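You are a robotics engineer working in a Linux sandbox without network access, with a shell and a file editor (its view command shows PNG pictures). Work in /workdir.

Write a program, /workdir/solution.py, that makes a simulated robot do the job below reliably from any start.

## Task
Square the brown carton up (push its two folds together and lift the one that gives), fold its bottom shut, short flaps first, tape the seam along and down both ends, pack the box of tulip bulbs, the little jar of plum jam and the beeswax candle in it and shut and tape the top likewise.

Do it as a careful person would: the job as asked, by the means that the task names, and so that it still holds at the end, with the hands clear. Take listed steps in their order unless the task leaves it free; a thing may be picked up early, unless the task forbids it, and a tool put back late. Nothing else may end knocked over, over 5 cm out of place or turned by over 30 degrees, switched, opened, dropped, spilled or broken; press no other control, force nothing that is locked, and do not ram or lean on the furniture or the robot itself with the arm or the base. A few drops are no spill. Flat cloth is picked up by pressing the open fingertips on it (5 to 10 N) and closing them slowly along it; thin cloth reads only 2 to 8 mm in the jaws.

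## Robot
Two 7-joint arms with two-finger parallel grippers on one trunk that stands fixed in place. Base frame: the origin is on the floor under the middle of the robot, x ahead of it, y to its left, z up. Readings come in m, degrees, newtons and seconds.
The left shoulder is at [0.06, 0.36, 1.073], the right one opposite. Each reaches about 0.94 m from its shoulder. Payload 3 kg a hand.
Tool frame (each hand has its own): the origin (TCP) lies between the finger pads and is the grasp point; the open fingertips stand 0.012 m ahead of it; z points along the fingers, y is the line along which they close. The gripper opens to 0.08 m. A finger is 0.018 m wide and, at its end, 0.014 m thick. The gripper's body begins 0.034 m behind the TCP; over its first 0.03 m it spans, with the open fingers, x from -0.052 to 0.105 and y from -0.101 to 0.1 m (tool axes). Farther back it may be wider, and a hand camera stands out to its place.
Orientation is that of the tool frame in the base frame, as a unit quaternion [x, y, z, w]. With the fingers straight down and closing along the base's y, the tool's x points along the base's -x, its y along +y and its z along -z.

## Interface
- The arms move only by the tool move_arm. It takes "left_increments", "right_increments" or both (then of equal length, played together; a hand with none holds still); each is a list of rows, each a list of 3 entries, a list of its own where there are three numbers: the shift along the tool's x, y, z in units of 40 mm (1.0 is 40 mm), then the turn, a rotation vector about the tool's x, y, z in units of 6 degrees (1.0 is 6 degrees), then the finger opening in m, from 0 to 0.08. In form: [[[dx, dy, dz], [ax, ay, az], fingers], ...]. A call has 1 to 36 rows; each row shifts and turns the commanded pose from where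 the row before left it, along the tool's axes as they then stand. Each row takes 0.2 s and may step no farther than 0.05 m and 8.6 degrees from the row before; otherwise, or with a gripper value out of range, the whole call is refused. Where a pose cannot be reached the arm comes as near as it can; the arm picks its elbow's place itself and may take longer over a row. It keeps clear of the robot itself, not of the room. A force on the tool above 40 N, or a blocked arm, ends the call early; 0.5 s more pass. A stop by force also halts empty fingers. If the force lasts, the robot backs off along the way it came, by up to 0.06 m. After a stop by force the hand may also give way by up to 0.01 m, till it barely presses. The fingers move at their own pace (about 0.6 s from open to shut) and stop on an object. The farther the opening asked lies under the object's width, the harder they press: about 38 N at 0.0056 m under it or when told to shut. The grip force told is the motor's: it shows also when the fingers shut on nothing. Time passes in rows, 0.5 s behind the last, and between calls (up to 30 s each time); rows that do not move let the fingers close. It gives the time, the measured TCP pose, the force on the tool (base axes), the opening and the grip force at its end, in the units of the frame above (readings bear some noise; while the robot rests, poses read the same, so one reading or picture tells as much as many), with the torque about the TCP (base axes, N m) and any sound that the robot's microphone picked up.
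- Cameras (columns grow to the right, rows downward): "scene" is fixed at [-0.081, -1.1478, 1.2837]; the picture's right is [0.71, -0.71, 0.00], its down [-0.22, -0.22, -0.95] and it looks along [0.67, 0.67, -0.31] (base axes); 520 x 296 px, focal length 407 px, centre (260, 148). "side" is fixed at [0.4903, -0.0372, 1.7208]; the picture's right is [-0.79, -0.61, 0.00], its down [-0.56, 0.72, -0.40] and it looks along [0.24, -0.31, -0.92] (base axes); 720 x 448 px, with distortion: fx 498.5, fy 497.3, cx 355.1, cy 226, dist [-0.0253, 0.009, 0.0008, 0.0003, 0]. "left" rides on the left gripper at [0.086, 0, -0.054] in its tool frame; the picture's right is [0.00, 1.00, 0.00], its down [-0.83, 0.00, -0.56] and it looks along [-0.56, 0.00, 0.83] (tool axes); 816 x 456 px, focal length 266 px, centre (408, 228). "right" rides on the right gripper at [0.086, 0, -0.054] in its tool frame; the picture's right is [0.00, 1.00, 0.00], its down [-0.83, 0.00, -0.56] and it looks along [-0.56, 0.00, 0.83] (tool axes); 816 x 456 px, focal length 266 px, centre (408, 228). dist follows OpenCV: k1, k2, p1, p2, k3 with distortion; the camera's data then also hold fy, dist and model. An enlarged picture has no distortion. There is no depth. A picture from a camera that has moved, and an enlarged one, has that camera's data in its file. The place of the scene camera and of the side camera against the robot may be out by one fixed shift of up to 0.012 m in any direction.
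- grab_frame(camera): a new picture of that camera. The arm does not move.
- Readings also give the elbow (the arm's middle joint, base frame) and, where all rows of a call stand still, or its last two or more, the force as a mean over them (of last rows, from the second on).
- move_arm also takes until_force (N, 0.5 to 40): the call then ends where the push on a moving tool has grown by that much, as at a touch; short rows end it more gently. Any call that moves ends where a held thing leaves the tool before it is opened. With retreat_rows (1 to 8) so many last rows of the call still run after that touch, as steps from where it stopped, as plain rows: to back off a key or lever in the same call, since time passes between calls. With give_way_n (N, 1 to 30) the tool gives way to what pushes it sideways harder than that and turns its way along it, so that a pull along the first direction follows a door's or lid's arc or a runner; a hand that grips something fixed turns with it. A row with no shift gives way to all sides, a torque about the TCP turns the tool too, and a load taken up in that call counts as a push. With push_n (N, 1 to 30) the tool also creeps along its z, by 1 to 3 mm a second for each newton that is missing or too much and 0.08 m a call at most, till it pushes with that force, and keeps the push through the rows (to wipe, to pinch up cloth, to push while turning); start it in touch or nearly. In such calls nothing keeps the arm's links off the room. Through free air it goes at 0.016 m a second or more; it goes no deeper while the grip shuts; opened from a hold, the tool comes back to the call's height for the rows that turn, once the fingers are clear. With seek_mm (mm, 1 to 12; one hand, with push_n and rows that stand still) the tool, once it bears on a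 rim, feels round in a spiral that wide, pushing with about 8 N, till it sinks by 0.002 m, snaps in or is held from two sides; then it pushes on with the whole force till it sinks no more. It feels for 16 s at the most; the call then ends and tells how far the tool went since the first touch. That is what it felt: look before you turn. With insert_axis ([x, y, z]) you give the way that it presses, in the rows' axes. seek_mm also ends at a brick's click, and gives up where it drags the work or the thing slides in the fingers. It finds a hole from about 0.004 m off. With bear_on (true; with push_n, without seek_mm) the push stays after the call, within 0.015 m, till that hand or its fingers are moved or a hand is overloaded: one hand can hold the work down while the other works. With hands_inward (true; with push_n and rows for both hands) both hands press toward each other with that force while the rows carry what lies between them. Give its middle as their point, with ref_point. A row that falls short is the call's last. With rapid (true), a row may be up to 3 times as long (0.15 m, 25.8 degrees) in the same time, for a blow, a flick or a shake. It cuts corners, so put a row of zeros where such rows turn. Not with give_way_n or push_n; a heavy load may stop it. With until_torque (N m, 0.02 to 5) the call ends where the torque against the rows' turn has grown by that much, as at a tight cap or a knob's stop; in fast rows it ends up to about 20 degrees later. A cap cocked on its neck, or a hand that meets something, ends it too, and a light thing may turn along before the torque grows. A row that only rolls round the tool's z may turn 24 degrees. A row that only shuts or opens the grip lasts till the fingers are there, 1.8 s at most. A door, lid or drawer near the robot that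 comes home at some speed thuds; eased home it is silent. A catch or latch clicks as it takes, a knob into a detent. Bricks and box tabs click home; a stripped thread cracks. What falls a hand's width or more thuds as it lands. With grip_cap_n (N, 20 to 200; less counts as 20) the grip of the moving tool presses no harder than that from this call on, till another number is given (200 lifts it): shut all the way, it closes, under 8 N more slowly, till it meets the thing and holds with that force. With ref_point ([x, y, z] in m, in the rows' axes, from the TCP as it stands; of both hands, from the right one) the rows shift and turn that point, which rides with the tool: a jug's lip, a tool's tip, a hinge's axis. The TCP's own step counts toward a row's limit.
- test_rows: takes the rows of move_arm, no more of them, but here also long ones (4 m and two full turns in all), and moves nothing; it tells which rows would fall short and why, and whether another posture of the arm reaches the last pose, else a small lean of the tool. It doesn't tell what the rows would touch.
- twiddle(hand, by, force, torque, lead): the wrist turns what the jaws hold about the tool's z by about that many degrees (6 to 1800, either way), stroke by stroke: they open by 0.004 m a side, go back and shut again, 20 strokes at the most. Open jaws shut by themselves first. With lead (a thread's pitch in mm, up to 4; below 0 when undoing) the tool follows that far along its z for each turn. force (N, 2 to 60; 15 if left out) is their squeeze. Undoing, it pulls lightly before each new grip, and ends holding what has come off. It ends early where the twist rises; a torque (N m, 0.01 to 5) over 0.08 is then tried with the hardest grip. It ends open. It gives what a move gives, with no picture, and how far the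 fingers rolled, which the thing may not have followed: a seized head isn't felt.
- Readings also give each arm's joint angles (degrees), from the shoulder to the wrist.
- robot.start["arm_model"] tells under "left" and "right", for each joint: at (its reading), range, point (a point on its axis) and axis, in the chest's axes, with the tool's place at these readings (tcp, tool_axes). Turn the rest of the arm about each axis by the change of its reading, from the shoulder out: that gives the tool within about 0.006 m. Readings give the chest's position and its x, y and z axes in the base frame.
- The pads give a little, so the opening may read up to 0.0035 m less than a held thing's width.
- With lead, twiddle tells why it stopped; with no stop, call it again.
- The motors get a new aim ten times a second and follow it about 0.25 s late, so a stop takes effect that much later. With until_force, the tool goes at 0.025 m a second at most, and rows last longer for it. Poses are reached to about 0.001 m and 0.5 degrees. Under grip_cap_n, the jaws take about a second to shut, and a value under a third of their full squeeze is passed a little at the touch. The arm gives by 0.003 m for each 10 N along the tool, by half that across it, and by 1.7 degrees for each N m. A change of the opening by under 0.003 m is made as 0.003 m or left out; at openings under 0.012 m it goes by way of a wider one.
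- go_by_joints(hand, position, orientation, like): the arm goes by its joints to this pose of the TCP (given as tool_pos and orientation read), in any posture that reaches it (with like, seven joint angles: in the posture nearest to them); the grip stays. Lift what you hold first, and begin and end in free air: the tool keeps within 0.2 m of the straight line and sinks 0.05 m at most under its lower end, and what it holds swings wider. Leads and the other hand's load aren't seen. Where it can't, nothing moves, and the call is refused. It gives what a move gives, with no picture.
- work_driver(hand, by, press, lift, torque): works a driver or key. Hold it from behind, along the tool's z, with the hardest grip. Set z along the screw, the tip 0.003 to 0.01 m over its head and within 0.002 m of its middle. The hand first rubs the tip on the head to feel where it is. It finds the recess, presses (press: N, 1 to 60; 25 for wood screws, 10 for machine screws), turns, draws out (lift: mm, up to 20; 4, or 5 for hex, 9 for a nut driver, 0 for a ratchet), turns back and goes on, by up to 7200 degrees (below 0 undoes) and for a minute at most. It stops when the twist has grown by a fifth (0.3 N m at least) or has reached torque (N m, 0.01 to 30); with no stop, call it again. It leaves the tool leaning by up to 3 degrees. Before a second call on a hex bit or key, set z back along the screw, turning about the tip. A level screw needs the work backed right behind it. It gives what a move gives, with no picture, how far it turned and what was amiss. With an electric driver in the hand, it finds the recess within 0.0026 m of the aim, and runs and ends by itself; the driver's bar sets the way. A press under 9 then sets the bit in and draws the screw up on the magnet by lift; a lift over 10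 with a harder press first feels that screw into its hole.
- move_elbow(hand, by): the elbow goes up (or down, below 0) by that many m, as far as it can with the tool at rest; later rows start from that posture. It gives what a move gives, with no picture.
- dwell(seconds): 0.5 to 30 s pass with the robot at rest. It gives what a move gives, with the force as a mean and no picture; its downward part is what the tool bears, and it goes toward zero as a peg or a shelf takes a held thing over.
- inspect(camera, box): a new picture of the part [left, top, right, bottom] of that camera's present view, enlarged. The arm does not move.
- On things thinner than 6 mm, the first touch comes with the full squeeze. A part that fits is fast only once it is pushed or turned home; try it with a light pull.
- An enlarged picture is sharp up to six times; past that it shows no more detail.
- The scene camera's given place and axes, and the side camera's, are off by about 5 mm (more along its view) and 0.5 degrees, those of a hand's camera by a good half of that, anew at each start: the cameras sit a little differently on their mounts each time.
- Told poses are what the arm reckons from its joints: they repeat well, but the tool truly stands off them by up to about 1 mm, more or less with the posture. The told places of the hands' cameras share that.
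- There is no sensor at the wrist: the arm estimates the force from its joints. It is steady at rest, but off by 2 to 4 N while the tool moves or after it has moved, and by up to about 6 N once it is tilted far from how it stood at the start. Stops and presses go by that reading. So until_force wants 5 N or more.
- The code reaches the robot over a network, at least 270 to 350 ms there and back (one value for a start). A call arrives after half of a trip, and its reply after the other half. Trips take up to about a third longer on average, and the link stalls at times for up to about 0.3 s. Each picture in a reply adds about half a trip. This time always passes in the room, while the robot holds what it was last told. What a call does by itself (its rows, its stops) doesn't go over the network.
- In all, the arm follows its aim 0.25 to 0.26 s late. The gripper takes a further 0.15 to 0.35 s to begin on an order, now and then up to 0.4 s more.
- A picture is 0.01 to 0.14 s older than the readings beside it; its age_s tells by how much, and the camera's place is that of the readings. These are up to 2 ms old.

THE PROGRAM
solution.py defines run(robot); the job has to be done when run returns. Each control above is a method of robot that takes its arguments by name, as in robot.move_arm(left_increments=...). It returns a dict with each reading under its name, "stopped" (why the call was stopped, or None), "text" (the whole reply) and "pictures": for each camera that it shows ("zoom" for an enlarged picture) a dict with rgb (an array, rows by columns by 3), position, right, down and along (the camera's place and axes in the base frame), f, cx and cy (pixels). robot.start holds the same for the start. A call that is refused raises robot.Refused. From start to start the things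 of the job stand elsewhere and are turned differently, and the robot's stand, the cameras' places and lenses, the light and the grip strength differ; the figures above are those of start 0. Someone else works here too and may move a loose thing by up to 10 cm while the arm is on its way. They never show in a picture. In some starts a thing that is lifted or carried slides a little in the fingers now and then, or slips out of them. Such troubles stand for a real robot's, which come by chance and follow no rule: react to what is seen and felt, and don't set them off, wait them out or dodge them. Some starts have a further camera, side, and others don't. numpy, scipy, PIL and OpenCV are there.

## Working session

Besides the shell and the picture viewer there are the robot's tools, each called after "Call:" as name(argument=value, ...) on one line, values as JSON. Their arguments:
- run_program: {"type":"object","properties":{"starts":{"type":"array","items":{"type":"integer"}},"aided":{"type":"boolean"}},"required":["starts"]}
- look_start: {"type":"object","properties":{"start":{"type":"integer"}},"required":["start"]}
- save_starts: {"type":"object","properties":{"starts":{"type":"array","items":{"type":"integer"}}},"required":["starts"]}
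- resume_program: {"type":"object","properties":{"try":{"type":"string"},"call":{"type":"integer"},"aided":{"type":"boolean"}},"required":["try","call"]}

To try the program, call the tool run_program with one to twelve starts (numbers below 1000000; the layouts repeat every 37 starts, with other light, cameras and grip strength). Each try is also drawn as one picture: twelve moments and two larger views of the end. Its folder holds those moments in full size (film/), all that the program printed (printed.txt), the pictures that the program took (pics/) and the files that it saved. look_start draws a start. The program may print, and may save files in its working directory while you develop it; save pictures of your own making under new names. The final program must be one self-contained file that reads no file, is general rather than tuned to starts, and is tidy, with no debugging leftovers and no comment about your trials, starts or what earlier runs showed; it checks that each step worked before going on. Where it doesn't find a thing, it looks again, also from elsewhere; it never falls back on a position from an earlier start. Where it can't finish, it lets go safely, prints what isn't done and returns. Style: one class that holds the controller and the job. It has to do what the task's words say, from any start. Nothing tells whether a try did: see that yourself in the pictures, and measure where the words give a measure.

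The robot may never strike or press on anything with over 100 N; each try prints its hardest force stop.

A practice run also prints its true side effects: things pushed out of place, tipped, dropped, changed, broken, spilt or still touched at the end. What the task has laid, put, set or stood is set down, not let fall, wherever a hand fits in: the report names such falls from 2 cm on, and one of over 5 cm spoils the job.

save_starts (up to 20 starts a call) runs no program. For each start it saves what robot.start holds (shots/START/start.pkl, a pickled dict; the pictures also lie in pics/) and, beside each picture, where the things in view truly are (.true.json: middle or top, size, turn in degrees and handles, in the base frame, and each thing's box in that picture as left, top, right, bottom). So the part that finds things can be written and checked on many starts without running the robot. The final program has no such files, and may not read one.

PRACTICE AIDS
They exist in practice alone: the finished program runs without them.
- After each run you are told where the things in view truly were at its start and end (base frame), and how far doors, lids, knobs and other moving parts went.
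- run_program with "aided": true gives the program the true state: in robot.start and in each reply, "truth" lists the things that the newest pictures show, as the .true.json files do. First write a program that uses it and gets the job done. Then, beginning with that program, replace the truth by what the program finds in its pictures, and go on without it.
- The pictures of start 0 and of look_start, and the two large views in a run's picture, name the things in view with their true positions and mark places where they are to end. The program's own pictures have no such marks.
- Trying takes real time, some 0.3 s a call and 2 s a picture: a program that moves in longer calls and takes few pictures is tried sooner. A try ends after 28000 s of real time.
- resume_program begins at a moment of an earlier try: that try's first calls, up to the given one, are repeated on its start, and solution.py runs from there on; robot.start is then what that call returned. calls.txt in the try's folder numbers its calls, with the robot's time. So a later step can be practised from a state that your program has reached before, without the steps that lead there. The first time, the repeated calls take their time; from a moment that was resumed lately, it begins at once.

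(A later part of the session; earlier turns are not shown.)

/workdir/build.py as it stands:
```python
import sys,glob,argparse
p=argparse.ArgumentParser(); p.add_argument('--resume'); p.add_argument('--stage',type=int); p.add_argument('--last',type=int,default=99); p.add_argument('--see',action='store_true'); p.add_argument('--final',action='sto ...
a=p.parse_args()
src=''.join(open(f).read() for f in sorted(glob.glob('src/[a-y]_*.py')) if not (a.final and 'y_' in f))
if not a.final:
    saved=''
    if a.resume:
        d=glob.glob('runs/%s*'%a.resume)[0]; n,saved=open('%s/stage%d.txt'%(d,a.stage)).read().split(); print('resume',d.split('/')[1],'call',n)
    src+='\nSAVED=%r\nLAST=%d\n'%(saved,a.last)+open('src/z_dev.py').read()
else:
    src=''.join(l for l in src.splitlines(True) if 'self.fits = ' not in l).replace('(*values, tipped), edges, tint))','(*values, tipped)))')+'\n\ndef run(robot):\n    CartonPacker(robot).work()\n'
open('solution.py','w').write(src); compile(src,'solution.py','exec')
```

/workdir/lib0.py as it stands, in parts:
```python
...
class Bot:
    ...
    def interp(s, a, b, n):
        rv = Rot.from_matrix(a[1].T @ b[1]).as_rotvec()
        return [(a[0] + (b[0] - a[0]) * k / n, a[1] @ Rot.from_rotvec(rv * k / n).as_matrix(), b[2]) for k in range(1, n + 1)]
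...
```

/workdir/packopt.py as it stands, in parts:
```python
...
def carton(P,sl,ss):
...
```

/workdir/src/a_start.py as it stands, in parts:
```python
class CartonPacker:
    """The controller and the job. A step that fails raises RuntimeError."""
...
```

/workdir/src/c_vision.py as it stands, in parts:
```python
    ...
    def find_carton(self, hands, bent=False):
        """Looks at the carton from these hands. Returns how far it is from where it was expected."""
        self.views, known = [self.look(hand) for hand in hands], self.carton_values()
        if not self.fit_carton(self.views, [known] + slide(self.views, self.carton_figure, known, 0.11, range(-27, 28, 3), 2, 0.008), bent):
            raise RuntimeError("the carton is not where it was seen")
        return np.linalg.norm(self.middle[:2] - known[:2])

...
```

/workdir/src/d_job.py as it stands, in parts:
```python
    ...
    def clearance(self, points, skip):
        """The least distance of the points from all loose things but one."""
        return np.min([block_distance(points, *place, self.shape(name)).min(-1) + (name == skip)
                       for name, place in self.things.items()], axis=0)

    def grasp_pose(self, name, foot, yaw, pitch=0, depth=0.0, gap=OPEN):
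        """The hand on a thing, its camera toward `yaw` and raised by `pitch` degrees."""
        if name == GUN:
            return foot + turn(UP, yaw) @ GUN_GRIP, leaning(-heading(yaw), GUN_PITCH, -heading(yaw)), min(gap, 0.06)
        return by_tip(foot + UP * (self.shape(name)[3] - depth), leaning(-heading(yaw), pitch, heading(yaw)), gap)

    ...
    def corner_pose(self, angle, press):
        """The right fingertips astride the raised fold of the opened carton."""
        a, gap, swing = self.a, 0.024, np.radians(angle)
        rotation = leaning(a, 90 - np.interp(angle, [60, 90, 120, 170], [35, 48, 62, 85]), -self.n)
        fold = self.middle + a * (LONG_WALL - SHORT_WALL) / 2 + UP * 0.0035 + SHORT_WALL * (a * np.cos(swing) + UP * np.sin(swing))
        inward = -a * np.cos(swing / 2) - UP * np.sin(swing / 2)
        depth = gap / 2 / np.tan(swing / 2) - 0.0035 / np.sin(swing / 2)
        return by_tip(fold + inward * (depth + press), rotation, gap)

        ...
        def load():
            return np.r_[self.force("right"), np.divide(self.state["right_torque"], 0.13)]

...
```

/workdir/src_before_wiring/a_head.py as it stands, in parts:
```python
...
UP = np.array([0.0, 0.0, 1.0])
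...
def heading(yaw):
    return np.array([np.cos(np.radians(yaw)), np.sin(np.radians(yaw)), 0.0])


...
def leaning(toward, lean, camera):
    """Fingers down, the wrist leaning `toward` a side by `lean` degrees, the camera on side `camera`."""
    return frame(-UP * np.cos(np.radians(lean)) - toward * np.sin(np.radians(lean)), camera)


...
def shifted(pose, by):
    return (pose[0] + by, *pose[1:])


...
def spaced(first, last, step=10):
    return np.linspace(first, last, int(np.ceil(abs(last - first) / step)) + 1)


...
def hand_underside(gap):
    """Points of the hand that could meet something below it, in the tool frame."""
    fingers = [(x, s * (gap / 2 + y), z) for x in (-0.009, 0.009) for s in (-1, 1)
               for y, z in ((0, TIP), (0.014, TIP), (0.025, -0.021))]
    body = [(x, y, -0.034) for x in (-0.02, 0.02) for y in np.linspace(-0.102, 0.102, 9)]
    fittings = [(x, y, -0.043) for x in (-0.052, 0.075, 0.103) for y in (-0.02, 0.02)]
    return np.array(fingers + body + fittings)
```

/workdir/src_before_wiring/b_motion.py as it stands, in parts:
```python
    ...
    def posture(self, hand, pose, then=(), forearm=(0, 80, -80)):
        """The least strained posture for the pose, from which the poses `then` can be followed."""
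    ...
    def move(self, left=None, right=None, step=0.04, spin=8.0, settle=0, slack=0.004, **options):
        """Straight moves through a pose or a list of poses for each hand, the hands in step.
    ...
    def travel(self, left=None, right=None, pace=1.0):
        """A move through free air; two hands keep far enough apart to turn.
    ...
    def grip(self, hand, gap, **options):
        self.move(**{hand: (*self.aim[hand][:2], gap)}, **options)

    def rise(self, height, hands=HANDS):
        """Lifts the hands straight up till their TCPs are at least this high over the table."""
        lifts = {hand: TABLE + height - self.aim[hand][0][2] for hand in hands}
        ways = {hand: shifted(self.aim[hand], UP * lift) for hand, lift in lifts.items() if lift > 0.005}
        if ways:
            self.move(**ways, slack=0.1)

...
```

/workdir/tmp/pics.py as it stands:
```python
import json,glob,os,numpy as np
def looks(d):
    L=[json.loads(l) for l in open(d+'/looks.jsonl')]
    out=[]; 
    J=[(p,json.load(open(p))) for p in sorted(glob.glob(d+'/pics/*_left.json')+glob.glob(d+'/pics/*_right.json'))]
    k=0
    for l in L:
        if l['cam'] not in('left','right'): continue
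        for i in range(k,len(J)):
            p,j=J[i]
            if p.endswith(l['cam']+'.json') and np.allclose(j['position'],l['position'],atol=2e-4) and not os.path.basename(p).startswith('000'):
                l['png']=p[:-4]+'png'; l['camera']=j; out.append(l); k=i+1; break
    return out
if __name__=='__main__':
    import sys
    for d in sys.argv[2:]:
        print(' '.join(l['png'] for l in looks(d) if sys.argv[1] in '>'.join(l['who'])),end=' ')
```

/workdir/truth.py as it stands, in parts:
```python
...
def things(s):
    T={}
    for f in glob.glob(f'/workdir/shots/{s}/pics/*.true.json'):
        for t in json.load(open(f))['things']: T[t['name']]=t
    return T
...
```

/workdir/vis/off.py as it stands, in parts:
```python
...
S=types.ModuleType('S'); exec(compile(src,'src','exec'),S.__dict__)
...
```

```bash
cd /workdir && for s in 13 12 8 5; do echo == $s; sed -n '/stage 2/,/stage 3/p' runs/080_start$s/log.txt | grep -v "   err" | sed -n '/push_folds/,$p' | sed 's/(right hand): the //;s/; the commanded pose is now th//;s/b\[.*//;s/square_up>//' | cut -c1-190 | head -${N:-24}; done | head -90
```

```text
== 13
#54 t114 push_folds |L p(678 8 794) F(1 0 0) g0.0 |R p(674 -388 799) F(-1 -1 -0) g0.0 >> (676 -121 772) y-91.0 t0 w2 
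#55 t117 push_folds |L p(679 -10 783) F(-0 10 0) g0.0 |R p(675 -369 789) F(-2 -11 0) g0.0 >> (676 -120 772) y-90.0 t0 w2 
#56 t120 push_folds |L p(681 -10 783) F(-0 21 3) g0.0 |R p(676 -364 822) F(-1 -22 2) g0.0 >> (677 -121 772) y-91.0 t0 w16 
#57 t127 push_folds |L p(679 -2 785) F(0 7 -0) g0.0 |R p(677 -241 925) F(-4 -9 13) g0.0 >> (676 -119 776) y-90.0 t3 w86 
#58 t130 push_folds |R p(675 -354 871) F(-1 0 -1) g0.0 >> (675 -122 772) y-90.0 t0 w32 
#59 t131 bend_square>rise |R p(674 -355 971) F(-0 -2 -2) g0.0 >> (675 -122 772) y-90.0 t0 w32 
#60 t135 travel>swing |R p(674 -373 985) F(0 -1 -0) g24.1 >> (675 -122 772) y-90.0 t0 w32 
#61 t-1 bend_square>find_carton
SEE carton True best0 q0.37 L2546 (675 -190) -90.2 w32 [] ERR(0.2 1.8) 0.1 w-0.0 [] cpu0.3
#62 t138 bend_square |R p(674 -346 855) F(0 -1 1) g24.1 >> (675 -122 772) y-90.0 t0 w32 
#63 t141 bend_square |R p(675 -316 847) F(0 -6 3) g25.2 >> (675 -114 772) y-90.0 t0 w31 
#64 t145 bend_square |R p(676 -260 907) F(0 -4 3) g25.2 STOP row 17 force on the tool passed its limit at 40 N (the readin >> (675 -115 772) y-90.0 t0 w71 
FAILED (see printed) [2.9, 52.9, 27.9, 94.7, 14.6, 26.4, -83.9] [-5.1, 29.0, 3.3, 108.2, 57.7, 61.6, -39.7]
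#65 t-1 attempt>let_go
#66 t147 let_go>let_go |L p(680 11 809) F(2 -1 -0) g39.9 |R p(675 -278 922) F(2 -1 1) g40.3 >> (675 -100 782) y-90.0 t6 w48 
#67 t149 let_go>rise |L p(680 12 1070) F(2 -0 0) g39.9 |R p(675 -276 1069) F(0 1 0) g40.3 >> (675 -94 772) y-90.0 t0 w32 
#68 t153 travel>swing |L p(549 -31 1100) F(0 -0 -0) g80.1 |R p(550 -518 1100) F(1 -0 -0) g80.1 >> (675 -94 772) y-90.0 t0 w32 
#69 t-1 attempt>survey
#70 t-1 attempt>survey
SEE tape gun (708 -693) -2.8 tip0 e0.46 t0.55 ERR(1.3 1.1) 0.2 tilt0 cpu1.7
SEE box of tulip bulbs (570 -549) 270.1 tip0 e0.52 t0.27 ERR(0.1 0.5) 0.1 tilt0 cpu0.9
SEE beeswax candle (791 -567) 0.0 tip0 e0.50 t0.33 ERR(0.5 3.7) -0.0 tilt0 cpu0.5
SEE jar of plum jam (711 -530) 0.0 tip0 e0.46 t0.41 ERR(0.7 2.4) -0.0 tilt0 cpu0.8
SEE carton True best0 q0.44 L6072 (674 -163) -90.4 w32 [] ERR(-0.5 1.3) -0.4 w-0.5 [] cpu0.7
== 12
#54 t118 push_folds |L p(677 7 795) F(-0 0 1) g0.0 |R p(675 -389 800) F(-0 0 1) g0.0 >> (676 -121 772) y-90.0 t0 w2 
#55 t121 push_folds |L p(678 -11 783) F(-1 12 3) g0.0 |R p(676 -371 788) F(-0 -10 -1) g0.0 >> (676 -120 772) y-90.0 t0 w2 
#56 t124 push_folds |L p(680 -11 783) F(-2 24 6) g0.0 |R p(677 -365 822) F(0 -21 3) g0.0 >> (678 -120 772) y-91.0 t0 w15 
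#57 t131 push_folds |L p(678 -3 785) F(-1 9 1) g0.0 |R p(678 -242 926) F(-4 -8 15) g0.0 >> (677 -119 776) y-90.0 t3 w86 
#58 t134 push_folds |R p(676 -354 870) F(-0 -0 -1) g0.0 >> (676 -122 772) y-90.0 t0 w33 
#59 t135 bend_square>rise |R p(677 -354 969) F(-0 1 -1) g0.0 >> (676 -122 772) y-90.0 t0 w33 
#60 t139 travel>swing |R p(676 -373 984) F(1 1 0) g24.1 >> (676 -122 772) y-90.0 t0 w33 
#61 t-1 bend_square>find_carton
SEE carton True best0 q0.41 L2471 (675 -192) -90.0 w33 [] ERR(-0.2 0.0) 0.3 w0.3 [] cpu0.3
#62 t142 bend_square |R p(676 -346 856) F(0 2 0) g24.1 >> (676 -122 772) y-90.0 t0 w33 
#63 t144 bend_square |R p(677 -319 849) F(0 -5 4) g24.5 >> (677 -115 772) y-90.0 t0 w32 
#64 t148 bend_square |R p(677 -254 908) F(-1 -3 7) g31.1 >> (677 -119 772) y-91.0 t0 w74 
#65 t150 bend_square |L p(678 4 786) F(1 3 2) g0.0 |R p(677 -236 916) F(0 -0 2) g22.7 STOP row 4 held thing left the toole >> (677 -113 772) y-90.0 t0 w81 
#66 t154 bend_square |L p(676 34 785) F(-1 -1 1) g0.0 |R p(677 -178 912) F(-0 1 10) g24.1 >> (676 -118 772) y-90.0 t0 w110 
#67 t156 bend_square |L p(676 74 1035) F(0 -0 0) g0.0 >> (676 -118 772) y-90.0 t0 w110 
#68 t159 bend_square |R p(676 -141 894) F(1 3 3) g24.1 >> (675 -120 772) y-90.0 t0 w128 
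#69 t160 bend_square |R p(676 -134 887) F(1 2 2) g23.8 >> (675 -123 772) y-90.0 t0 w132 
#70 t162 bend_square |R p(676 -129 883) F(-2 -1 6) g23.8 >> (675 -123 772) y-90.0 t0 w135 
#71 t164 bend_square |R p(678 -123 883) F(-2 -5 16) g23.8 >> (677 -117 772) y-91.0 t0 w135 
#72 t167 bend_square |R p(675 -287 918) F(0 2 -0) g23.4 >> (675 -125 772) y-90.0 t0 w89 
#73 t169 bend_square |R p(676 -346 1027) F(0 3 0) g23.4 >> (675 -125 772) y-90.0 t0 w89 
#74 t-1 bend_square>find_carton
#75 t-1 bend_square>find_carton
SEE carton True best0 q0.39 L5071 (675 -194) -90.0 w89 [] ERR(0.3 0.5) 0.2 w-0.1 [] cpu0.5
== 8
#54 t121 push_folds |L p(678 8 795) F(2 0 -1) g0.0 |R p(673 -389 800) F(0 -0 1) g0.0 >> (676 -120 772) y-91.0 t0 w2 
#55 t124 push_folds |L p(678 -10 782) F(2 12 2) g0.0 |R p(674 -371 788) F(0 -10 1) g0.0 >> (676 -120 772) y-91.0 t0 w2 
#56 t128 push_folds |L p(680 -11 782) F(-0 23 3) g0.0 |R p(675 -365 822) F(0 -21 5) g0.0 >> (677 -121 772) y-91.0 t0 w16 
#57 t135 push_folds |L p(678 -2 785) F(2 8 -1) g0.0 |R p(676 -241 925) F(-3 -6 15) g0.0 >> (676 -119 776) y-90.0 t3 w87 
#58 t138 push_folds |R p(673 -355 871) F(0 1 1) g0.0 >> (675 -124 772) y-90.0 t0 w33 
#59 t139 bend_square>rise |R p(673 -355 969) F(1 -1 0) g0.0 >> (675 -124 772) y-90.0 t0 w33 
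#60 t143 travel>swing |R p(673 -374 985) F(2 1 -2) g24.0 >> (675 -124 772) y-90.0 t0 w33 
#61 t-1 bend_square>find_carton
SEE carton True best0 q0.38 L2480 (674 -195) -90.3 w34 [] ERR(-0.9 -1.4) 0.0 w0.6 [] cpu0.3
#62 t147 bend_square |R p(674 -348 858) F(1 -1 2) g24.0 >> (675 -124 772) y-90.0 t0 w33 
#63 t149 bend_square |R p(674 -320 849) F(1 -5 3) g24.6 >> (675 -117 772) y-90.0 t0 w33 
#64 t153 bend_square |R p(674 -258 910) F(1 -6 9) g25.4 >> (676 -119 772) y-91.0 t0 w74 
#65 t156 bend_square |L p(677 35 785) F(1 0 -1) g0.0 |R p(675 -180 914) F(-0 2 15) g25.6 >> (676 -116 772) y-91.0 t0 w106 
#66 t159 bend_square |L p(678 77 1035) F(3 0 -2) g0.0 >> (676 -116 772) y-91.0 t0 w106 
#67 t161 bend_square |R p(675 -163 910) F(1 -1 3) g23.8 STOP row 4 held thing left the toole >> (676 -115 772) y-91.0 t0 w113 
#68 t163 bend_square |R p(674 -145 892) F(2 2 4) g24.2 >> (674 -127 772) y-91.0 t0 w128 
#69 t164 bend_square |R p(674 -138 886) F(1 1 3) g24.0 >> (674 -128 772) y-91.0 t0 w133 
#70 t166 bend_square |R p(675 -132 882) F(-1 -3 10) g23.7 >> (676 -127 772) y-91.0 t0 w135 
#71 t168 bend_square |R p(676 -128 883) F(-2 -7 19) g23.7 >> (677 -123 772) y-91.0 t0 w135 
#72 t172 bend_square |R p(673 -291 917) F(1 -1 1) g23.7 >> (675 -128 772) y-91.0 t0 w89 
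#73 t174 bend_square |R p(673 -349 1027) F(1 0 0) g23.7 >> (675 -128 772) y-91.0 t0 w89 
#74 t-1 bend_square>find_carton
#75 t-1 bend_square>find_carton
SEE carton True best0 q0.40 L5174 (675 -198) -90.4 w89 [] ERR(0.5 0.4) 0.4 w0.3 [] cpu0.6
== 5
#54 t113 push_folds |L p(674 6 796) F(0 -1 0) g0.0 |R p(676 -390 800) F(-1 0 -0) g0.0 >> (674 -121 772) y-90.0 t0 w2 
#55 t116 push_folds |L p(675 -12 783) F(0 13 2) g0.0 |R p(677 -372 789) F(-1 -11 -1) g0.0 >> (674 -121 772) y-90.0 t0 w2 
#56 t120 push_folds |L p(677 -12 783) F(-2 25 5) g0.0 |R p(678 -367 822) F(-1 -23 2) g0.0 >> (675 -121 772) y-90.0 t0 w15 
#57 t127 push_folds |L p(675 -4 785) F(-0 10 -3) g0.0 |R p(678 -244 928) F(-6 -10 17) g0.0 >> (675 -120 776) y-89.0 t3 w86 
#58 t129 push_folds |R p(677 -356 871) F(-1 1 -1) g0.0 >> (674 -124 772) y-90.0 t0 w32 
#59 t131 bend_square>rise |R p(678 -356 970) F(-2 1 1) g0.0 >> (674 -124 772) y-90.0 t0 w32 
#60 t135 travel>swing |R p(678 -375 985) F(-0 1 -2) g24.1 >> (674 -124 772) y-90.0 t0 w32 
#61 t-1 bend_square>find_carton
SEE carton True best0 q0.39 L2557 (675 -196) -89.5 w34 [] ERR(0.5 -1.5) 0.2 w1.0 [] cpu0.3
#62 t138 bend_square |R p(677 -349 857) F(-1 1 -1) g24.1 >> (674 -124 772) y-90.0 t0 w32 
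#63 t140 bend_square |R p(676 -321 849) F(-1 -6 1) g25.6 >> (674 -117 772) y-90.0 t0 w32 
#64 t144 bend_square |R p(677 -259 911) F(-0 -6 10) g25.6 >> (675 -119 772) y-90.0 t0 w74 
#65 t148 bend_square |L p(672 33 785) F(1 -2 -2) g0.0 |R p(676 -181 914) F(-0 3 14) g26.6 >> (675 -119 772) y-90.0 t0 w108 
#66 t151 bend_square |L p(672 72 1036) F(1 -0 -2) g0.0 >> (675 -119 772) y-90.0 t0 w108 
```

```bash
cd /workdir && grep -n "stage 2\|#63 " runs/080_start13/log.txt | cut -c1-80; sed -n 60,66p runs/080_start13/calls.txt | cut -c1-200; ls shots | head -40; python3 - <<'EOF'
import sys; sys.path.insert(0,'/workdir/tmp')
from pics import *
import cv2
L=looks('/workdir/runs/080_start13')
e=[l for l in L if l['n']==61][0]; im=cv2.imread(e['png'])
sc=sorted(glob.glob('/workdir/runs/080_start13/pics/*_scene.png'))[1]
s=cv2.resize(cv2.imread(sc)[60:260,120:420],(816,544),interpolation=cv2.INTER_CUBIC)
cv2.imwrite('/workdir/tmp/m.png',s)
EOF
```

```text
60:=== stage 2 square the carton up call 33 real 90
119:#63 t141 square_up>bend_square |R p(675 -316 847) F(0 -6 3) g25.2 >> (675 -1
60 135.1 s move_arm
61 135.4 s grab_frame
62 138.4 s move_arm
63 140.6 s move_arm
64 144.9 s move_arm
65 145.3 s grab_frame
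66 146.8 s move_arm
0
1
10
11
12
13
14
15
16
17
18
19
2
20
21
22
23
24
25
26
27
28
29
3
30
31
32
33
34
35
36
4
5
6
7
8
9
```

View /workdir/tmp/m.png

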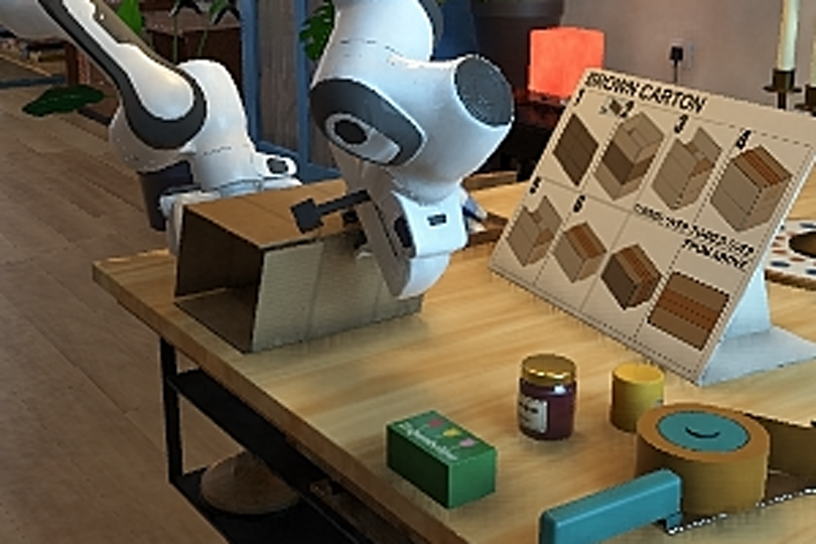

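```bash
cd /workdir && cat > src/y_probe.py <<'EOF'

    def bend_square(self):
        self.rise(0.2, ["right"])
        self.travel(right=[shifted(self.corner_pose(60, -0.10), UP * 0.04)] + [self.corner_pose(x, 0) for x in (45, 90, 135)])
        self.find_carton(["right"], bent=True)
        self.move(right=self.corner_pose(self.wall, -0.025), step=0.03)
        self.move(right=self.corner_pose(self.wall, 0.008), step=0.005)
        for angle in spaced(self.wall + 3, 75, 4):
            self.move(left=self.aim["left"], right=self.corner_pose(angle, 0.008), step=0.01, spin=3, settle=1)
        raise SystemExit
EOF
python3 build.py --resume 080_start13 --stage 2 --last 3
```

```text
resume 080_start13 call 33
```

Call:
resume_program(try="080_start13", call=33, aided=true)

```text
start 13: the program ran to its end; ended at 156 s after 41 calls; force stops 0; side effects: pc carton right is still touched; pc carton back is still touched; pc carton left is still touched; picture: runs/081_start13/film.png
truly, at the start (base frame, m): brown carton middle [0.716, -0.252, 0.772], turned -98.0 degrees; box of tulip bulbs middle [0.621, -0.087, 0.791], turned -178.0 degrees; brown carton inside top [0.674, -0.246, 0.843], turned -98.0 degrees; little jar of plum jam middle [0.71, -0.532, 0.804], turned -109.0 degrees; beeswax candle middle [0.737, -0.072, 0.797], turned -98.0 degrees; brown carton back bottom flap middle [0.612, -0.378, 0.781], turned to 0.0 degrees (shut 90.0, open 0.0); brown carton right bottom flap middle [0.612, -0.409, 0.774], turned to -0.0 degrees (shut 90.0, open 0.0); brown carton back wall middle [0.695, -0.39, 0.781], turned to 178.0 degrees (shut 90.0, open 0.0); brown carton right wall middle [0.691, -0.42, 0.774], turned to 2.0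 degrees (shut 90.0, open 0.0); brown carton front bottom flap middle [0.633, -0.24, 0.772], turned to 0.0 degrees (shut 90.0, open 0.0); brown carton left bottom flap middle [0.641, -0.211, 0.778], turned to 0.0 degrees (shut 90.0, open 0.0); light swift arm middle [0.602, -0.475, 0.679], turned -90.0 degrees; brown carton left wall middle [0.72, -0.222, 0.778], turned to 2.0 degrees (shut 90.0, open 0.0); brown carton back top flap middle [0.778, -0.403, 0.781], turned to 0.0 degrees (shut 90.0, open 0.0)
truly, at the end (base frame, m): brown carton middle [0.675, -0.117, 0.772], turned -90.0 degrees; box of tulip bulbs middle [0.57, -0.55, 0.791], turned -90.0 degrees; brown carton inside top [0.633, -0.117, 0.843], turned -90.0 degrees; little jar of plum jam middle [0.71, -0.532, 0.804], turned -109.0 degrees; beeswax candle middle [0.79, -0.571, 0.797], turned 53.0 degrees; brown carton left wall middle [0.675, -0.034, 0.842], turned to 74.3 degrees (shut 90.0, open 0.0); brown carton right wall middle [0.675, -0.238, 0.841], turned to 74.3 degrees (shut 90.0, open 0.0); brown carton back wall middle [0.675, -0.155, 0.91], turned to 105.7 degrees (shut 90.0, open 0.0); brown carton left top flap middle [0.755, -0.034, 0.842], turned to 0.0 degrees (shut 90.0, open 0.0); brown carton left bottom flap middle [0.595, -0.034, 0.842], turned to 0.0 degrees (shut 90.0, open 0.0); brown carton right top flap middle [0.755, -0.238, 0.84], turned to -0.0 degrees (shut 90.0, open 0.0); brown carton right bottom flap middle [0.595, -0.237, 0.84], turned to -0.0 degrees (shut 90.0, open 0.0); brown carton back top flap middle [0.759, -0.155, 0.91], turned to 0.0 degrees (shut 90.0, open 0.0); brown carton back bottom flap middle [0.591, -0.155, 0.91], turned to 0.0 degrees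 (shut 90.0, open 0.0); brown carton front top flap middle [0.759, -0.117, 0.772], turned to 0.0 degrees (shut 90.0, open 0.0); brown carton front bottom flap middle [0.591, -0.117, 0.772], turned to 0.0 degrees (shut 90.0, open 0.0)
truly, parts that move: brown carton back bottom flap turns from 90 (shut) to 0 (open) degrees: 0 at the start, 0 to 0 on the way, 0 at the end; brown carton right bottom flap turns from 90 (shut) to 0 (open) degrees: -0 at the start, -0 to -0 on the way, -0 at the end; brown carton back wall turns from 90 (shut) to 0 (open) degrees: 178 at the start, 93.9 to 178 on the way, 105.7 at the end; brown carton right wall turns from 90 (shut) to 0 (open) degrees: 2 at the start, 2 to 86.1 on the way, 74.3 at the end; brown carton front bottom flap turns from 90 (shut) to 0 (open) degrees: 0 at the start, 0 to 0 on the way, 0 at the end; brown carton left bottom flap turns from 90 (shut) to 0 (open) degrees: 0 at the start, 0 to 0 on the way, 0 at the end; brown carton left wall turns from 90 (shut) to 0 (open) degrees: 2 at the start, 2 to 86.1 on the way, 74.3 at the end; brown carton back top flap turns from 90 (shut) to 0 (open) degrees: 0 at the start, 0 to 0 on the way, 0 at the end
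```

```bash
cd /workdir && ./lg - 's/(right hand): the //;s/b\[.*//;s/square_up>//;s/\[[-0-9., ]*\]$//' 170 | tail -42 | grep -v "err left"
```

```text
   err right [ 1.3 -2.6  6.8] 0.59 deg 
#58 t130 push_folds |R p(676 -353 870) F(-0 -1 -0) g0.0 >> (674 -120 774) y-90.0 t1 w33 
#59 t132 bend_square>rise |R p(676 -355 970) F(-1 -2 -1) g0.0 >> (674 -121 772) y-90.0 t0 w32 
#60 t136 travel>swing |R p(676 -373 985) F(-0 -1 0) g24.1 >> (674 -121 772) y-90.0 t0 w32 
   err right [-0.2  0.1  0.1] 0.16 deg 
#61 t-1 bend_square>find_carton
SEE carton True best0 q0.39 L2534 (674 -189) -89.6 w32 [] ERR(0.2 1.7) 0.4 w0.0 [] cpu0.3
#62 t139 bend_square |R p(675 -344 854) F(1 -0 1) g24.1 >> (674 -121 772) y-90.0 t0 w32 
#63 t141 bend_square |R p(676 -315 847) F(1 -9 4) g25.5 >> (674 -114 772) y-90.0 t0 w32 
#64 t142 bend_square |L p(677 -3 786) F(1 4 1) g0.0 |R p(676 -312 851) F(-0 -6 2) g25.9 >> (674 -114 772) y-90.0 t0 w34 
   err right [ 0.5 -1.3  0.4] 0.24 deg 
#65 t144 bend_square |L p(677 -3 786) F(1 3 1) g0.0 |R p(675 -309 859) F(0 -4 1) g25.9 >> (674 -114 773) y-90.0 t1 w36 
   err right [ 0.2 -0.8  0.4] 0.27 deg 
#66 t145 bend_square |L p(677 -3 786) F(1 4 2) g0.0 |R p(675 -306 865) F(1 -6 2) g26.2 >> (674 -114 774) y-90.0 t1 w37 
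   err right [-0.2 -2.1 -0.3] 0.43 deg 
#67 t146 bend_square |L p(677 -2 786) F(0 5 2) g0.0 |R p(675 -302 873) F(1 -7 1) g26.9 >> (674 -114 775) y-90.0 t2 w40 
   err right [ 0.  -2.6  0.3] 0.43 deg 
#68 t148 bend_square |L p(677 -2 787) F(0 5 2) g0.0 |R p(676 -298 879) F(0 -6 1) g27.6 >> (675 -114 776) y-90.0 t2 w43 
   err right [ 0.7 -3.2  0.7] 0.37 deg 
#69 t149 bend_square |L p(677 -2 787) F(0 6 3) g0.0 |R p(675 -292 886) F(0 -7 2) g28.7 >> (674 -114 777) y-90.0 t3 w46 
   err right [-0.  -3.5  1.5] 0.45 deg 
#70 t150 bend_square |L p(677 -1 787) F(-0 7 3) g0.0 |R p(675 -286 891) F(0 -8 2) g29.7 >> (675 -114 776) y-90.0 t2 w51 
   err right [ 0.1 -3.8  1.1] 0.42 deg 
#71 t152 bend_square |L p(677 -1 787) F(-0 8 3) g0.0 |R p(675 -279 896) F(1 -8 5) g31.1 >> (675 -114 776) y-90.0 t3 w54 
   err right [ 0.5 -4.4  1.9] 0.49 deg 
#72 t153 bend_square |L p(678 -0 787) F(-0 9 3) g0.0 |R p(675 -270 901) F(2 -9 5) g32.9 >> (675 -114 776) y-90.0 t2 w59 
   err right [ 0.2 -3.6  2.1] 0.58 deg 
#73 t154 bend_square |L p(678 -0 787) F(0 9 3) g0.0 |R p(676 -262 905) F(0 -9 4) g34.3 >> (675 -115 775) y-90.0 t2 w64 
   err right [ 0.8 -3.7  2.2] 0.24 deg 
#74 t156 bend_square |L p(678 -1 786) F(1 7 3) g0.0 |R p(676 -252 909) F(-2 -6 9) g27.6 >> (675 -117 772) y-90.0 t0 w74 
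   err right [ 1.  -2.   3.4] 0.43 deg 
```

```bash
cd /workdir && python3 - <<'EOF'
def sub(path, old, new):
    s=open(path).read(); assert s.count(old)==1, (path, old, s.count(old)); open(path,'w').write(s.replace(old,new))
J='src/d_job.py'
sub(J,'''        """The right fingertips astride the raised fold of the opened carton."""
        a, gap, swing = self.a, 0.024, np.radians(angle)''','''        """The right fingertips astride the raised fold of the opened carton; they open with it."""
        a, gap, swing = self.a, np.interp(angle, [30, 70], [0.013, 0.024]), np.radians(angle)''')
sub(J,'''        self.move(right=self.corner_pose(self.wall, -0.025), step=0.03)
        self.move(right=self.corner_pose(self.wall, 0.008), step=0.005)
''','''        self.move(right=(*self.corner_pose(self.wall, -0.035)[:2], 0.026), step=0.03)
        self.move(right=(*self.corner_pose(self.wall, 0.0)[:2], 0.026), step=0.008)
        self.grip("right", self.corner_pose(self.wall, 0.0)[2])
        self.move(right=self.corner_pose(self.wall, 0.008), step=0.004)
''')
sub('src/y_probe.py','''        self.move(right=self.corner_pose(self.wall, -0.025), step=0.03)
        self.move(right=self.corner_pose(self.wall, 0.008), step=0.005)
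''','''        self.move(right=(*self.corner_pose(self.wall, -0.035)[:2], 0.026), step=0.03)
        self.move(right=(*self.corner_pose(self.wall, 0.0)[:2], 0.026), step=0.008)
        self.grip("right", self.corner_pose(self.wall, 0.0)[2])
        self.move(right=self.corner_pose(self.wall, 0.008), step=0.004)
''')
EOF
python3 build.py --resume 080_start13 --stage 2 --last 3
```

```text
resume 080_start13 call 33
```

Call:
resume_program(try="080_start13", call=33, aided=true)

```text
start 13: the program ran to its end; ended at 160 s after 43 calls; force stops 0; side effects: pc carton right is still touched; pc carton back is still touched; pc carton left is still touched; picture: runs/082_start13/film.png
truly, at the start (base frame, m): brown carton middle [0.716, -0.252, 0.772], turned -98.0 degrees; box of tulip bulbs middle [0.621, -0.087, 0.791], turned -178.0 degrees; brown carton inside top [0.674, -0.246, 0.843], turned -98.0 degrees; little jar of plum jam middle [0.71, -0.532, 0.804], turned -109.0 degrees; beeswax candle middle [0.737, -0.072, 0.797], turned -98.0 degrees; brown carton back bottom flap middle [0.612, -0.378, 0.781], turned to 0.0 degrees (shut 90.0, open 0.0); brown carton right bottom flap middle [0.612, -0.409, 0.774], turned to -0.0 degrees (shut 90.0, open 0.0); brown carton back wall middle [0.695, -0.39, 0.781], turned to 178.0 degrees (shut 90.0, open 0.0); brown carton right wall middle [0.691, -0.42, 0.774], turned to 2.0 degrees (shut 90.0, open 0.0); brown carton front bottom flap middle [0.633, -0.24, 0.772], turned to 0.0 degrees (shut 90.0, open 0.0); brown carton left bottom flap middle [0.641, -0.211, 0.778], turned to 0.0 degrees (shut 90.0, open 0.0); light swift arm middle [0.602, -0.475, 0.679], turned -90.0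 degrees; brown carton left wall middle [0.72, -0.222, 0.778], turned to 2.0 degrees (shut 90.0, open 0.0); brown carton back top flap middle [0.778, -0.403, 0.781], turned to 0.0 degrees (shut 90.0, open 0.0)
truly, at the end (base frame, m): brown carton middle [0.675, -0.119, 0.772], turned -90.0 degrees; box of tulip bulbs middle [0.57, -0.55, 0.791], turned -90.0 degrees; brown carton inside top [0.633, -0.119, 0.843], turned -90.0 degrees; little jar of plum jam middle [0.71, -0.532, 0.804], turned -109.0 degrees; beeswax candle middle [0.79, -0.571, 0.797], turned 53.0 degrees; brown carton left wall middle [0.675, -0.037, 0.841], turned to 74.1 degrees (shut 90.0, open 0.0); brown carton right wall middle [0.675, -0.24, 0.841], turned to 74.1 degrees (shut 90.0, open 0.0); brown carton back wall middle [0.675, -0.157, 0.91], turned to 105.9 degrees (shut 90.0, open 0.0); brown carton left top flap middle [0.755, -0.037, 0.841], turned to 0.0 degrees (shut 90.0, open 0.0); brown carton left bottom flap middle [0.595, -0.036, 0.841], turned to 0.0 degrees (shut 90.0, open 0.0); brown carton right bottom flap middle [0.595, -0.24, 0.84], turned to -0.0 degrees (shut 90.0, open 0.0); brown carton right top flap middle [0.755, -0.24, 0.84], turned to -0.0 degrees (shut 90.0, open 0.0); brown carton back bottom flap middle [0.591, -0.157, 0.91], turned to 0.0 degrees (shut 90.0, open 0.0); brown carton back top flap middle [0.759, -0.158, 0.91], turned to 0.0 degrees (shut 90.0, open 0.0); brown carton front top flap middle [0.759, -0.12, 0.772], turned to 0.0 degrees (shut 90.0, open 0.0); brown carton front bottom flap middle [0.591, -0.119, 0.772], turned to 0.0 degrees (shut 90.0, open 0.0)
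truly, parts that move: brown carton back bottom flap turns from 90 (shut) to 0 (open) degrees: 0 at the start, 0 to 0 on the way, 0 at the end; brown carton right bottom flap turns from 90 (shut) to 0 (open) degrees: -0 at the start, -0 to -0 on the way, -0 at the end; brown carton back wall turns from 90 (shut) to 0 (open) degrees: 178 at the start, 93.6 to 178 on the way, 105.9 at the end; brown carton right wall turns from 90 (shut) to 0 (open) degrees: 2 at the start, 2 to 86.4 on the way, 74.1 at the end; brown carton front bottom flap turns from 90 (shut) to 0 (open) degrees: 0 at the start, 0 to 0.1 on the way, 0 at the end; brown carton left bottom flap turns from 90 (shut) to 0 (open) degrees: 0 at the start, 0 to 0 on the way, 0 at the end; brown carton left wall turns from 90 (shut) to 0 (open) degrees: 2 at the start, 2 to 86.4 on the way, 74.1 at the end; brown carton back top flap turns from 90 (shut) to 0 (open) degrees: 0 at the start, 0 to 0 on the way, 0 at the end
```

```bash
cd /workdir && ./lg - 's/(right hand): the //;s/b\[.*//;s/square_up>//;s/\[[-0-9., ]*\]$//' 170 | sed -n '/#61 /,$p' | grep -v "   err"
```

```text
#61 t-1 bend_square>find_carton
SEE carton True best0 q0.40 L2529 (673 -191) -89.8 w33 [] ERR(-0.5 1.7) 0.2 w0.2 [] cpu0.3
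#62 t139 bend_square |R p(675 -372 863) F(0 0 0) g25.9 >> (674 -123 772) y-90.0 t0 w33 
#63 t140 bend_square |R p(674 -338 853) F(0 -1 -0) g25.9 >> (674 -123 772) y-90.0 t0 w33 
#64 t142 bend_square>grip |R p(674 -338 853) F(0 -1 0) g15.4 >> (674 -123 772) y-90.0 t0 w32 
#65 t143 bend_square |R p(675 -334 852) F(0 -5 4) g15.4 >> (675 -117 772) y-90.0 t0 w32 
#66 t145 bend_square |L p(676 -5 786) F(-0 3 -0) g0.0 |R p(674 -329 857) F(-1 -5 4) g15.7 >> (675 -117 772) y-90.0 t0 w35 
#67 t147 bend_square |L p(676 -6 786) F(1 2 1) g0.0 |R p(674 -322 864) F(1 -4 2) g19.2 >> (675 -118 775) y-90.0 t2 w34 
#68 t148 bend_square |L p(676 -5 786) F(0 4 2) g0.0 |R p(674 -317 870) F(1 -7 1) g19.9 >> (675 -117 775) y-90.0 t2 w38 
#69 t150 bend_square |L p(676 -5 786) F(-0 5 3) g0.0 |R p(675 -310 876) F(0 -6 1) g21.3 >> (675 -117 774) y-90.0 t1 w43 
#70 t152 bend_square |L p(676 -5 786) F(-0 5 3) g0.0 |R p(674 -304 881) F(1 -4 1) g22.4 >> (675 -118 773) y-90.0 t1 w48 
#71 t153 bend_square |L p(676 -5 786) F(0 5 3) g0.0 |R p(674 -296 887) F(2 -4 0) g23.4 >> (675 -118 772) y-90.0 t0 w53 
#72 t154 bend_square |L p(676 -4 786) F(-0 6 4) g0.0 |R p(674 -289 892) F(1 -6 2) g24.1 >> (675 -118 772) y-90.0 t0 w58 
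#73 t156 bend_square |L p(676 -4 787) F(-0 6 4) g0.0 |R p(674 -281 897) F(0 -5 4) g25.2 >> (675 -119 772) y-90.0 t0 w62 
#74 t157 bend_square |L p(676 -4 786) F(-0 7 4) g0.0 |R p(675 -272 902) F(0 -5 6) g25.9 >> (675 -119 772) y-90.0 t0 w66 
#75 t158 bend_square |L p(676 -3 786) F(1 7 3) g0.0 |R p(675 -264 906) F(-1 -5 5) g26.9 >> (675 -119 772) y-90.0 t0 w70 
#76 t160 bend_square |L p(677 -3 786) F(1 7 3) g0.0 |R p(674 -255 909) F(0 -6 6) g27.6 >> (675 -119 772) y-90.0 t0 w74 
```

```bash
cd /workdir && rm src/y_probe.py && cat > vis/kin.py <<'EOF'
from off import *
class R0:
    Refused=RuntimeError
    def __init__(s,n): s.start=pickle.load(open('/workdir/shots/%d/start.pkl'%n,'rb'))
def bot(n): return S.CartonPacker(R0(n))
EOF
cd vis && OMP_NUM_THREADS=1 python3 - <<'EOF'
from kin import *
for n in (5,0,8,13,26):
    b=bot(n); print(n,b.state['chest position'],b.arms['right']['point'][0])
b=bot(5); T=S.TULIPS
b.things={T:(np.array([.79,-.589,.77]),45),S.JAR:(np.array([.685,-.587,.77]),0),S.GUN:(np.array([.716,-.73,.77]),2),S.CANDLE:(np.array([.6,-.589,.77]),0)}
for yaw in (45,225):
  for pitch in (0,8,22):
    p=b.grasp_pose(T,b.things[T][0],yaw,pitch,0.016); st,j=b.posture('right',p,forearm=(0,)); st2,_=b.posture('right',S.shifted(p,S.UP*.12),forearm=(0,))
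    print(yaw,pitch,round(st,2),round(st2,2),np.degrees(j),round(b.clearance(p[0]+S.hand_underside(p[2])@p[1].T,T),3))
print(np.degrees(b.arms['right']['range']))
for yaw in range(0,360,45):
    print(yaw,[[round(max(b.posture('right',S.shifted(b.grasp_pose(T,np.array([x,y,.77]),yaw,22,0.016),S.UP*h),forearm=(0,))[0] for h in (0,.12)),1) for x in (.56,.62,.68,.74,.8)] for y in (-.52,-.62)])
EOF
```

```text
5 [0.0, -0.0001, 1.0729] [ 0.1 -0.4  1.1]
0 [-0.0001, 0.0001, 1.0731] [ 0.1 -0.4  1.1]
8 [0.0, 0.0001, 1.0732] [ 0.1 -0.4  1.1]
13 [-0.0001, -0.0001, 1.073] [ 0.1 -0.4  1.1]
26 [-0.0002, 0.0, 1.0729] [ 0.1 -0.4  1.1]
45 0 0.67 0.64 [  7.3  68.4 -42.4  63.   44.4  63.6 100.2] 0.014
45 8 0.52 0.52 [  4.9  64.2 -37.2  68.4  48.4  58.6  94.5] 0.011
45 22 0.32 0.36 [ -3.6  58.1 -24.6  74.7  54.2  51.8  83.8] 0.003
225 0 0.05 0.02 [-17.9  59.2   0.8  65.3  -0.8  55.6 -62.1] 0.014
225 8 0.09 0.05 [-15.6  63.   -0.3  57.4  -7.5  63.7 -57.2] 0.016
225 22 3.4 3.64 [ -9.9  80.   -8.9  26.7  -9.6  85.3 -55.7] 0.018
[[-164.  -99. -164.   22. -164.  -33. -209.]
 [ 164.   99.  164.  174.  164.  179.  119.]]
0 [[np.float64(0.4), np.float64(0.3), np.float64(0.3), np.float64(0.3), np.float64(0.3)], [np.float64(0.4), np.float64(0.4), np.float64(0.4), np.float64(0.4), np.float64(0.4)]]
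45 [[np.float64(0.2), np.float64(0.3), np.float64(0.3), np.float64(0.3), np.float64(0.4)], [np.float64(0.2), np.float64(0.2), np.float64(0.2), np.float64(0.3), np.float64(0.4)]]
90 [[np.float64(0.0), np.float64(0.1), np.float64(0.1), np.float64(0.1), np.float64(0.2)], [np.float64(0.0), np.float64(0.0), np.float64(0.1), np.float64(0.1), np.float64(12.8)]]
135 [[np.float64(0.0), np.float64(0.0), np.float64(0.0), np.float64(0.1), np.float64(25.6)], [np.float64(0.0), np.float64(0.0), np.float64(0.0), np.float64(5.4), np.float64(51.8)]]
180 [[np.float64(0.0), np.float64(0.0), np.float64(0.0), np.float64(0.1), np.float64(35.9)], [np.float64(0.0), np.float64(0.0), np.float64(0.0), np.float64(9.1), np.float64(56.9)]]
225 [[np.float64(0.0), np.float64(0.0), np.float64(0.0), np.float64(0.0), np.float64(2.7)], [np.float64(0.0), np.float64(0.0), np.float64(0.0), np.float64(0.1), np.float64(18.6)]]
270 [[np.float64(0.0), np.float64(0.0), np.float64(0.0), np.float64(0.0), np.float64(0.0)], [np.float64(0.0), np.float64(0.0), np.float64(0.0), np.float64(0.0), np.float64(0.1)]]
315 [[np.float64(0.1), np.float64(0.1), np.float64(0.0), np.float64(0.0), np.float64(0.0)], [np.float64(0.1), np.float64(0.1), np.float64(0.1), np.float64(0.0), np.float64(0.1)]]
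```

```bash
cd /workdir/vis && OMP_NUM_THREADS=1 python3 - <<'EOF'
from kin import *
b=bot(5)
for x,yl,yr,pitch,h in ((0.55,-0.03,-0.52,0,.33),(0.60,0.08,-0.66,15,.3),(0.60,0.08,-0.66,10,.33),(0.60,-0.10,-0.38,5,.33),(0.62,0.10,-0.62,12,.33),(0.58,-0.1,-0.36,10,.33)):
    print(x,yl,yr,pitch,h,[(round(float(s),2),int(np.degrees(j[3]))) for s,j in [b.posture(hand,(np.array([x,y,.77+h]),S.leaning(S.heading(0),pitch,S.heading(180)))) for hand,y in zip(S.HANDS,(yl,yr))]])
EOF
```

```text
0.55 -0.03 -0.52 0 0.33 [(0.02, 97), (0.0, 122)]
0.6 0.08 -0.66 15 0.3 [(0.01, 90), (0.0, 88)]
0.6 0.08 -0.66 10 0.33 [(0.01, 92), (0.0, 90)]
0.6 -0.1 -0.38 5 0.33 [(0.03, 65), (0.0, 112)]
0.62 0.1 -0.62 12 0.33 [(0.01, 87), (0.0, 87)]
0.58 -0.1 -0.36 10 0.33 [(0.03, 65), (0.0, 112)]
```

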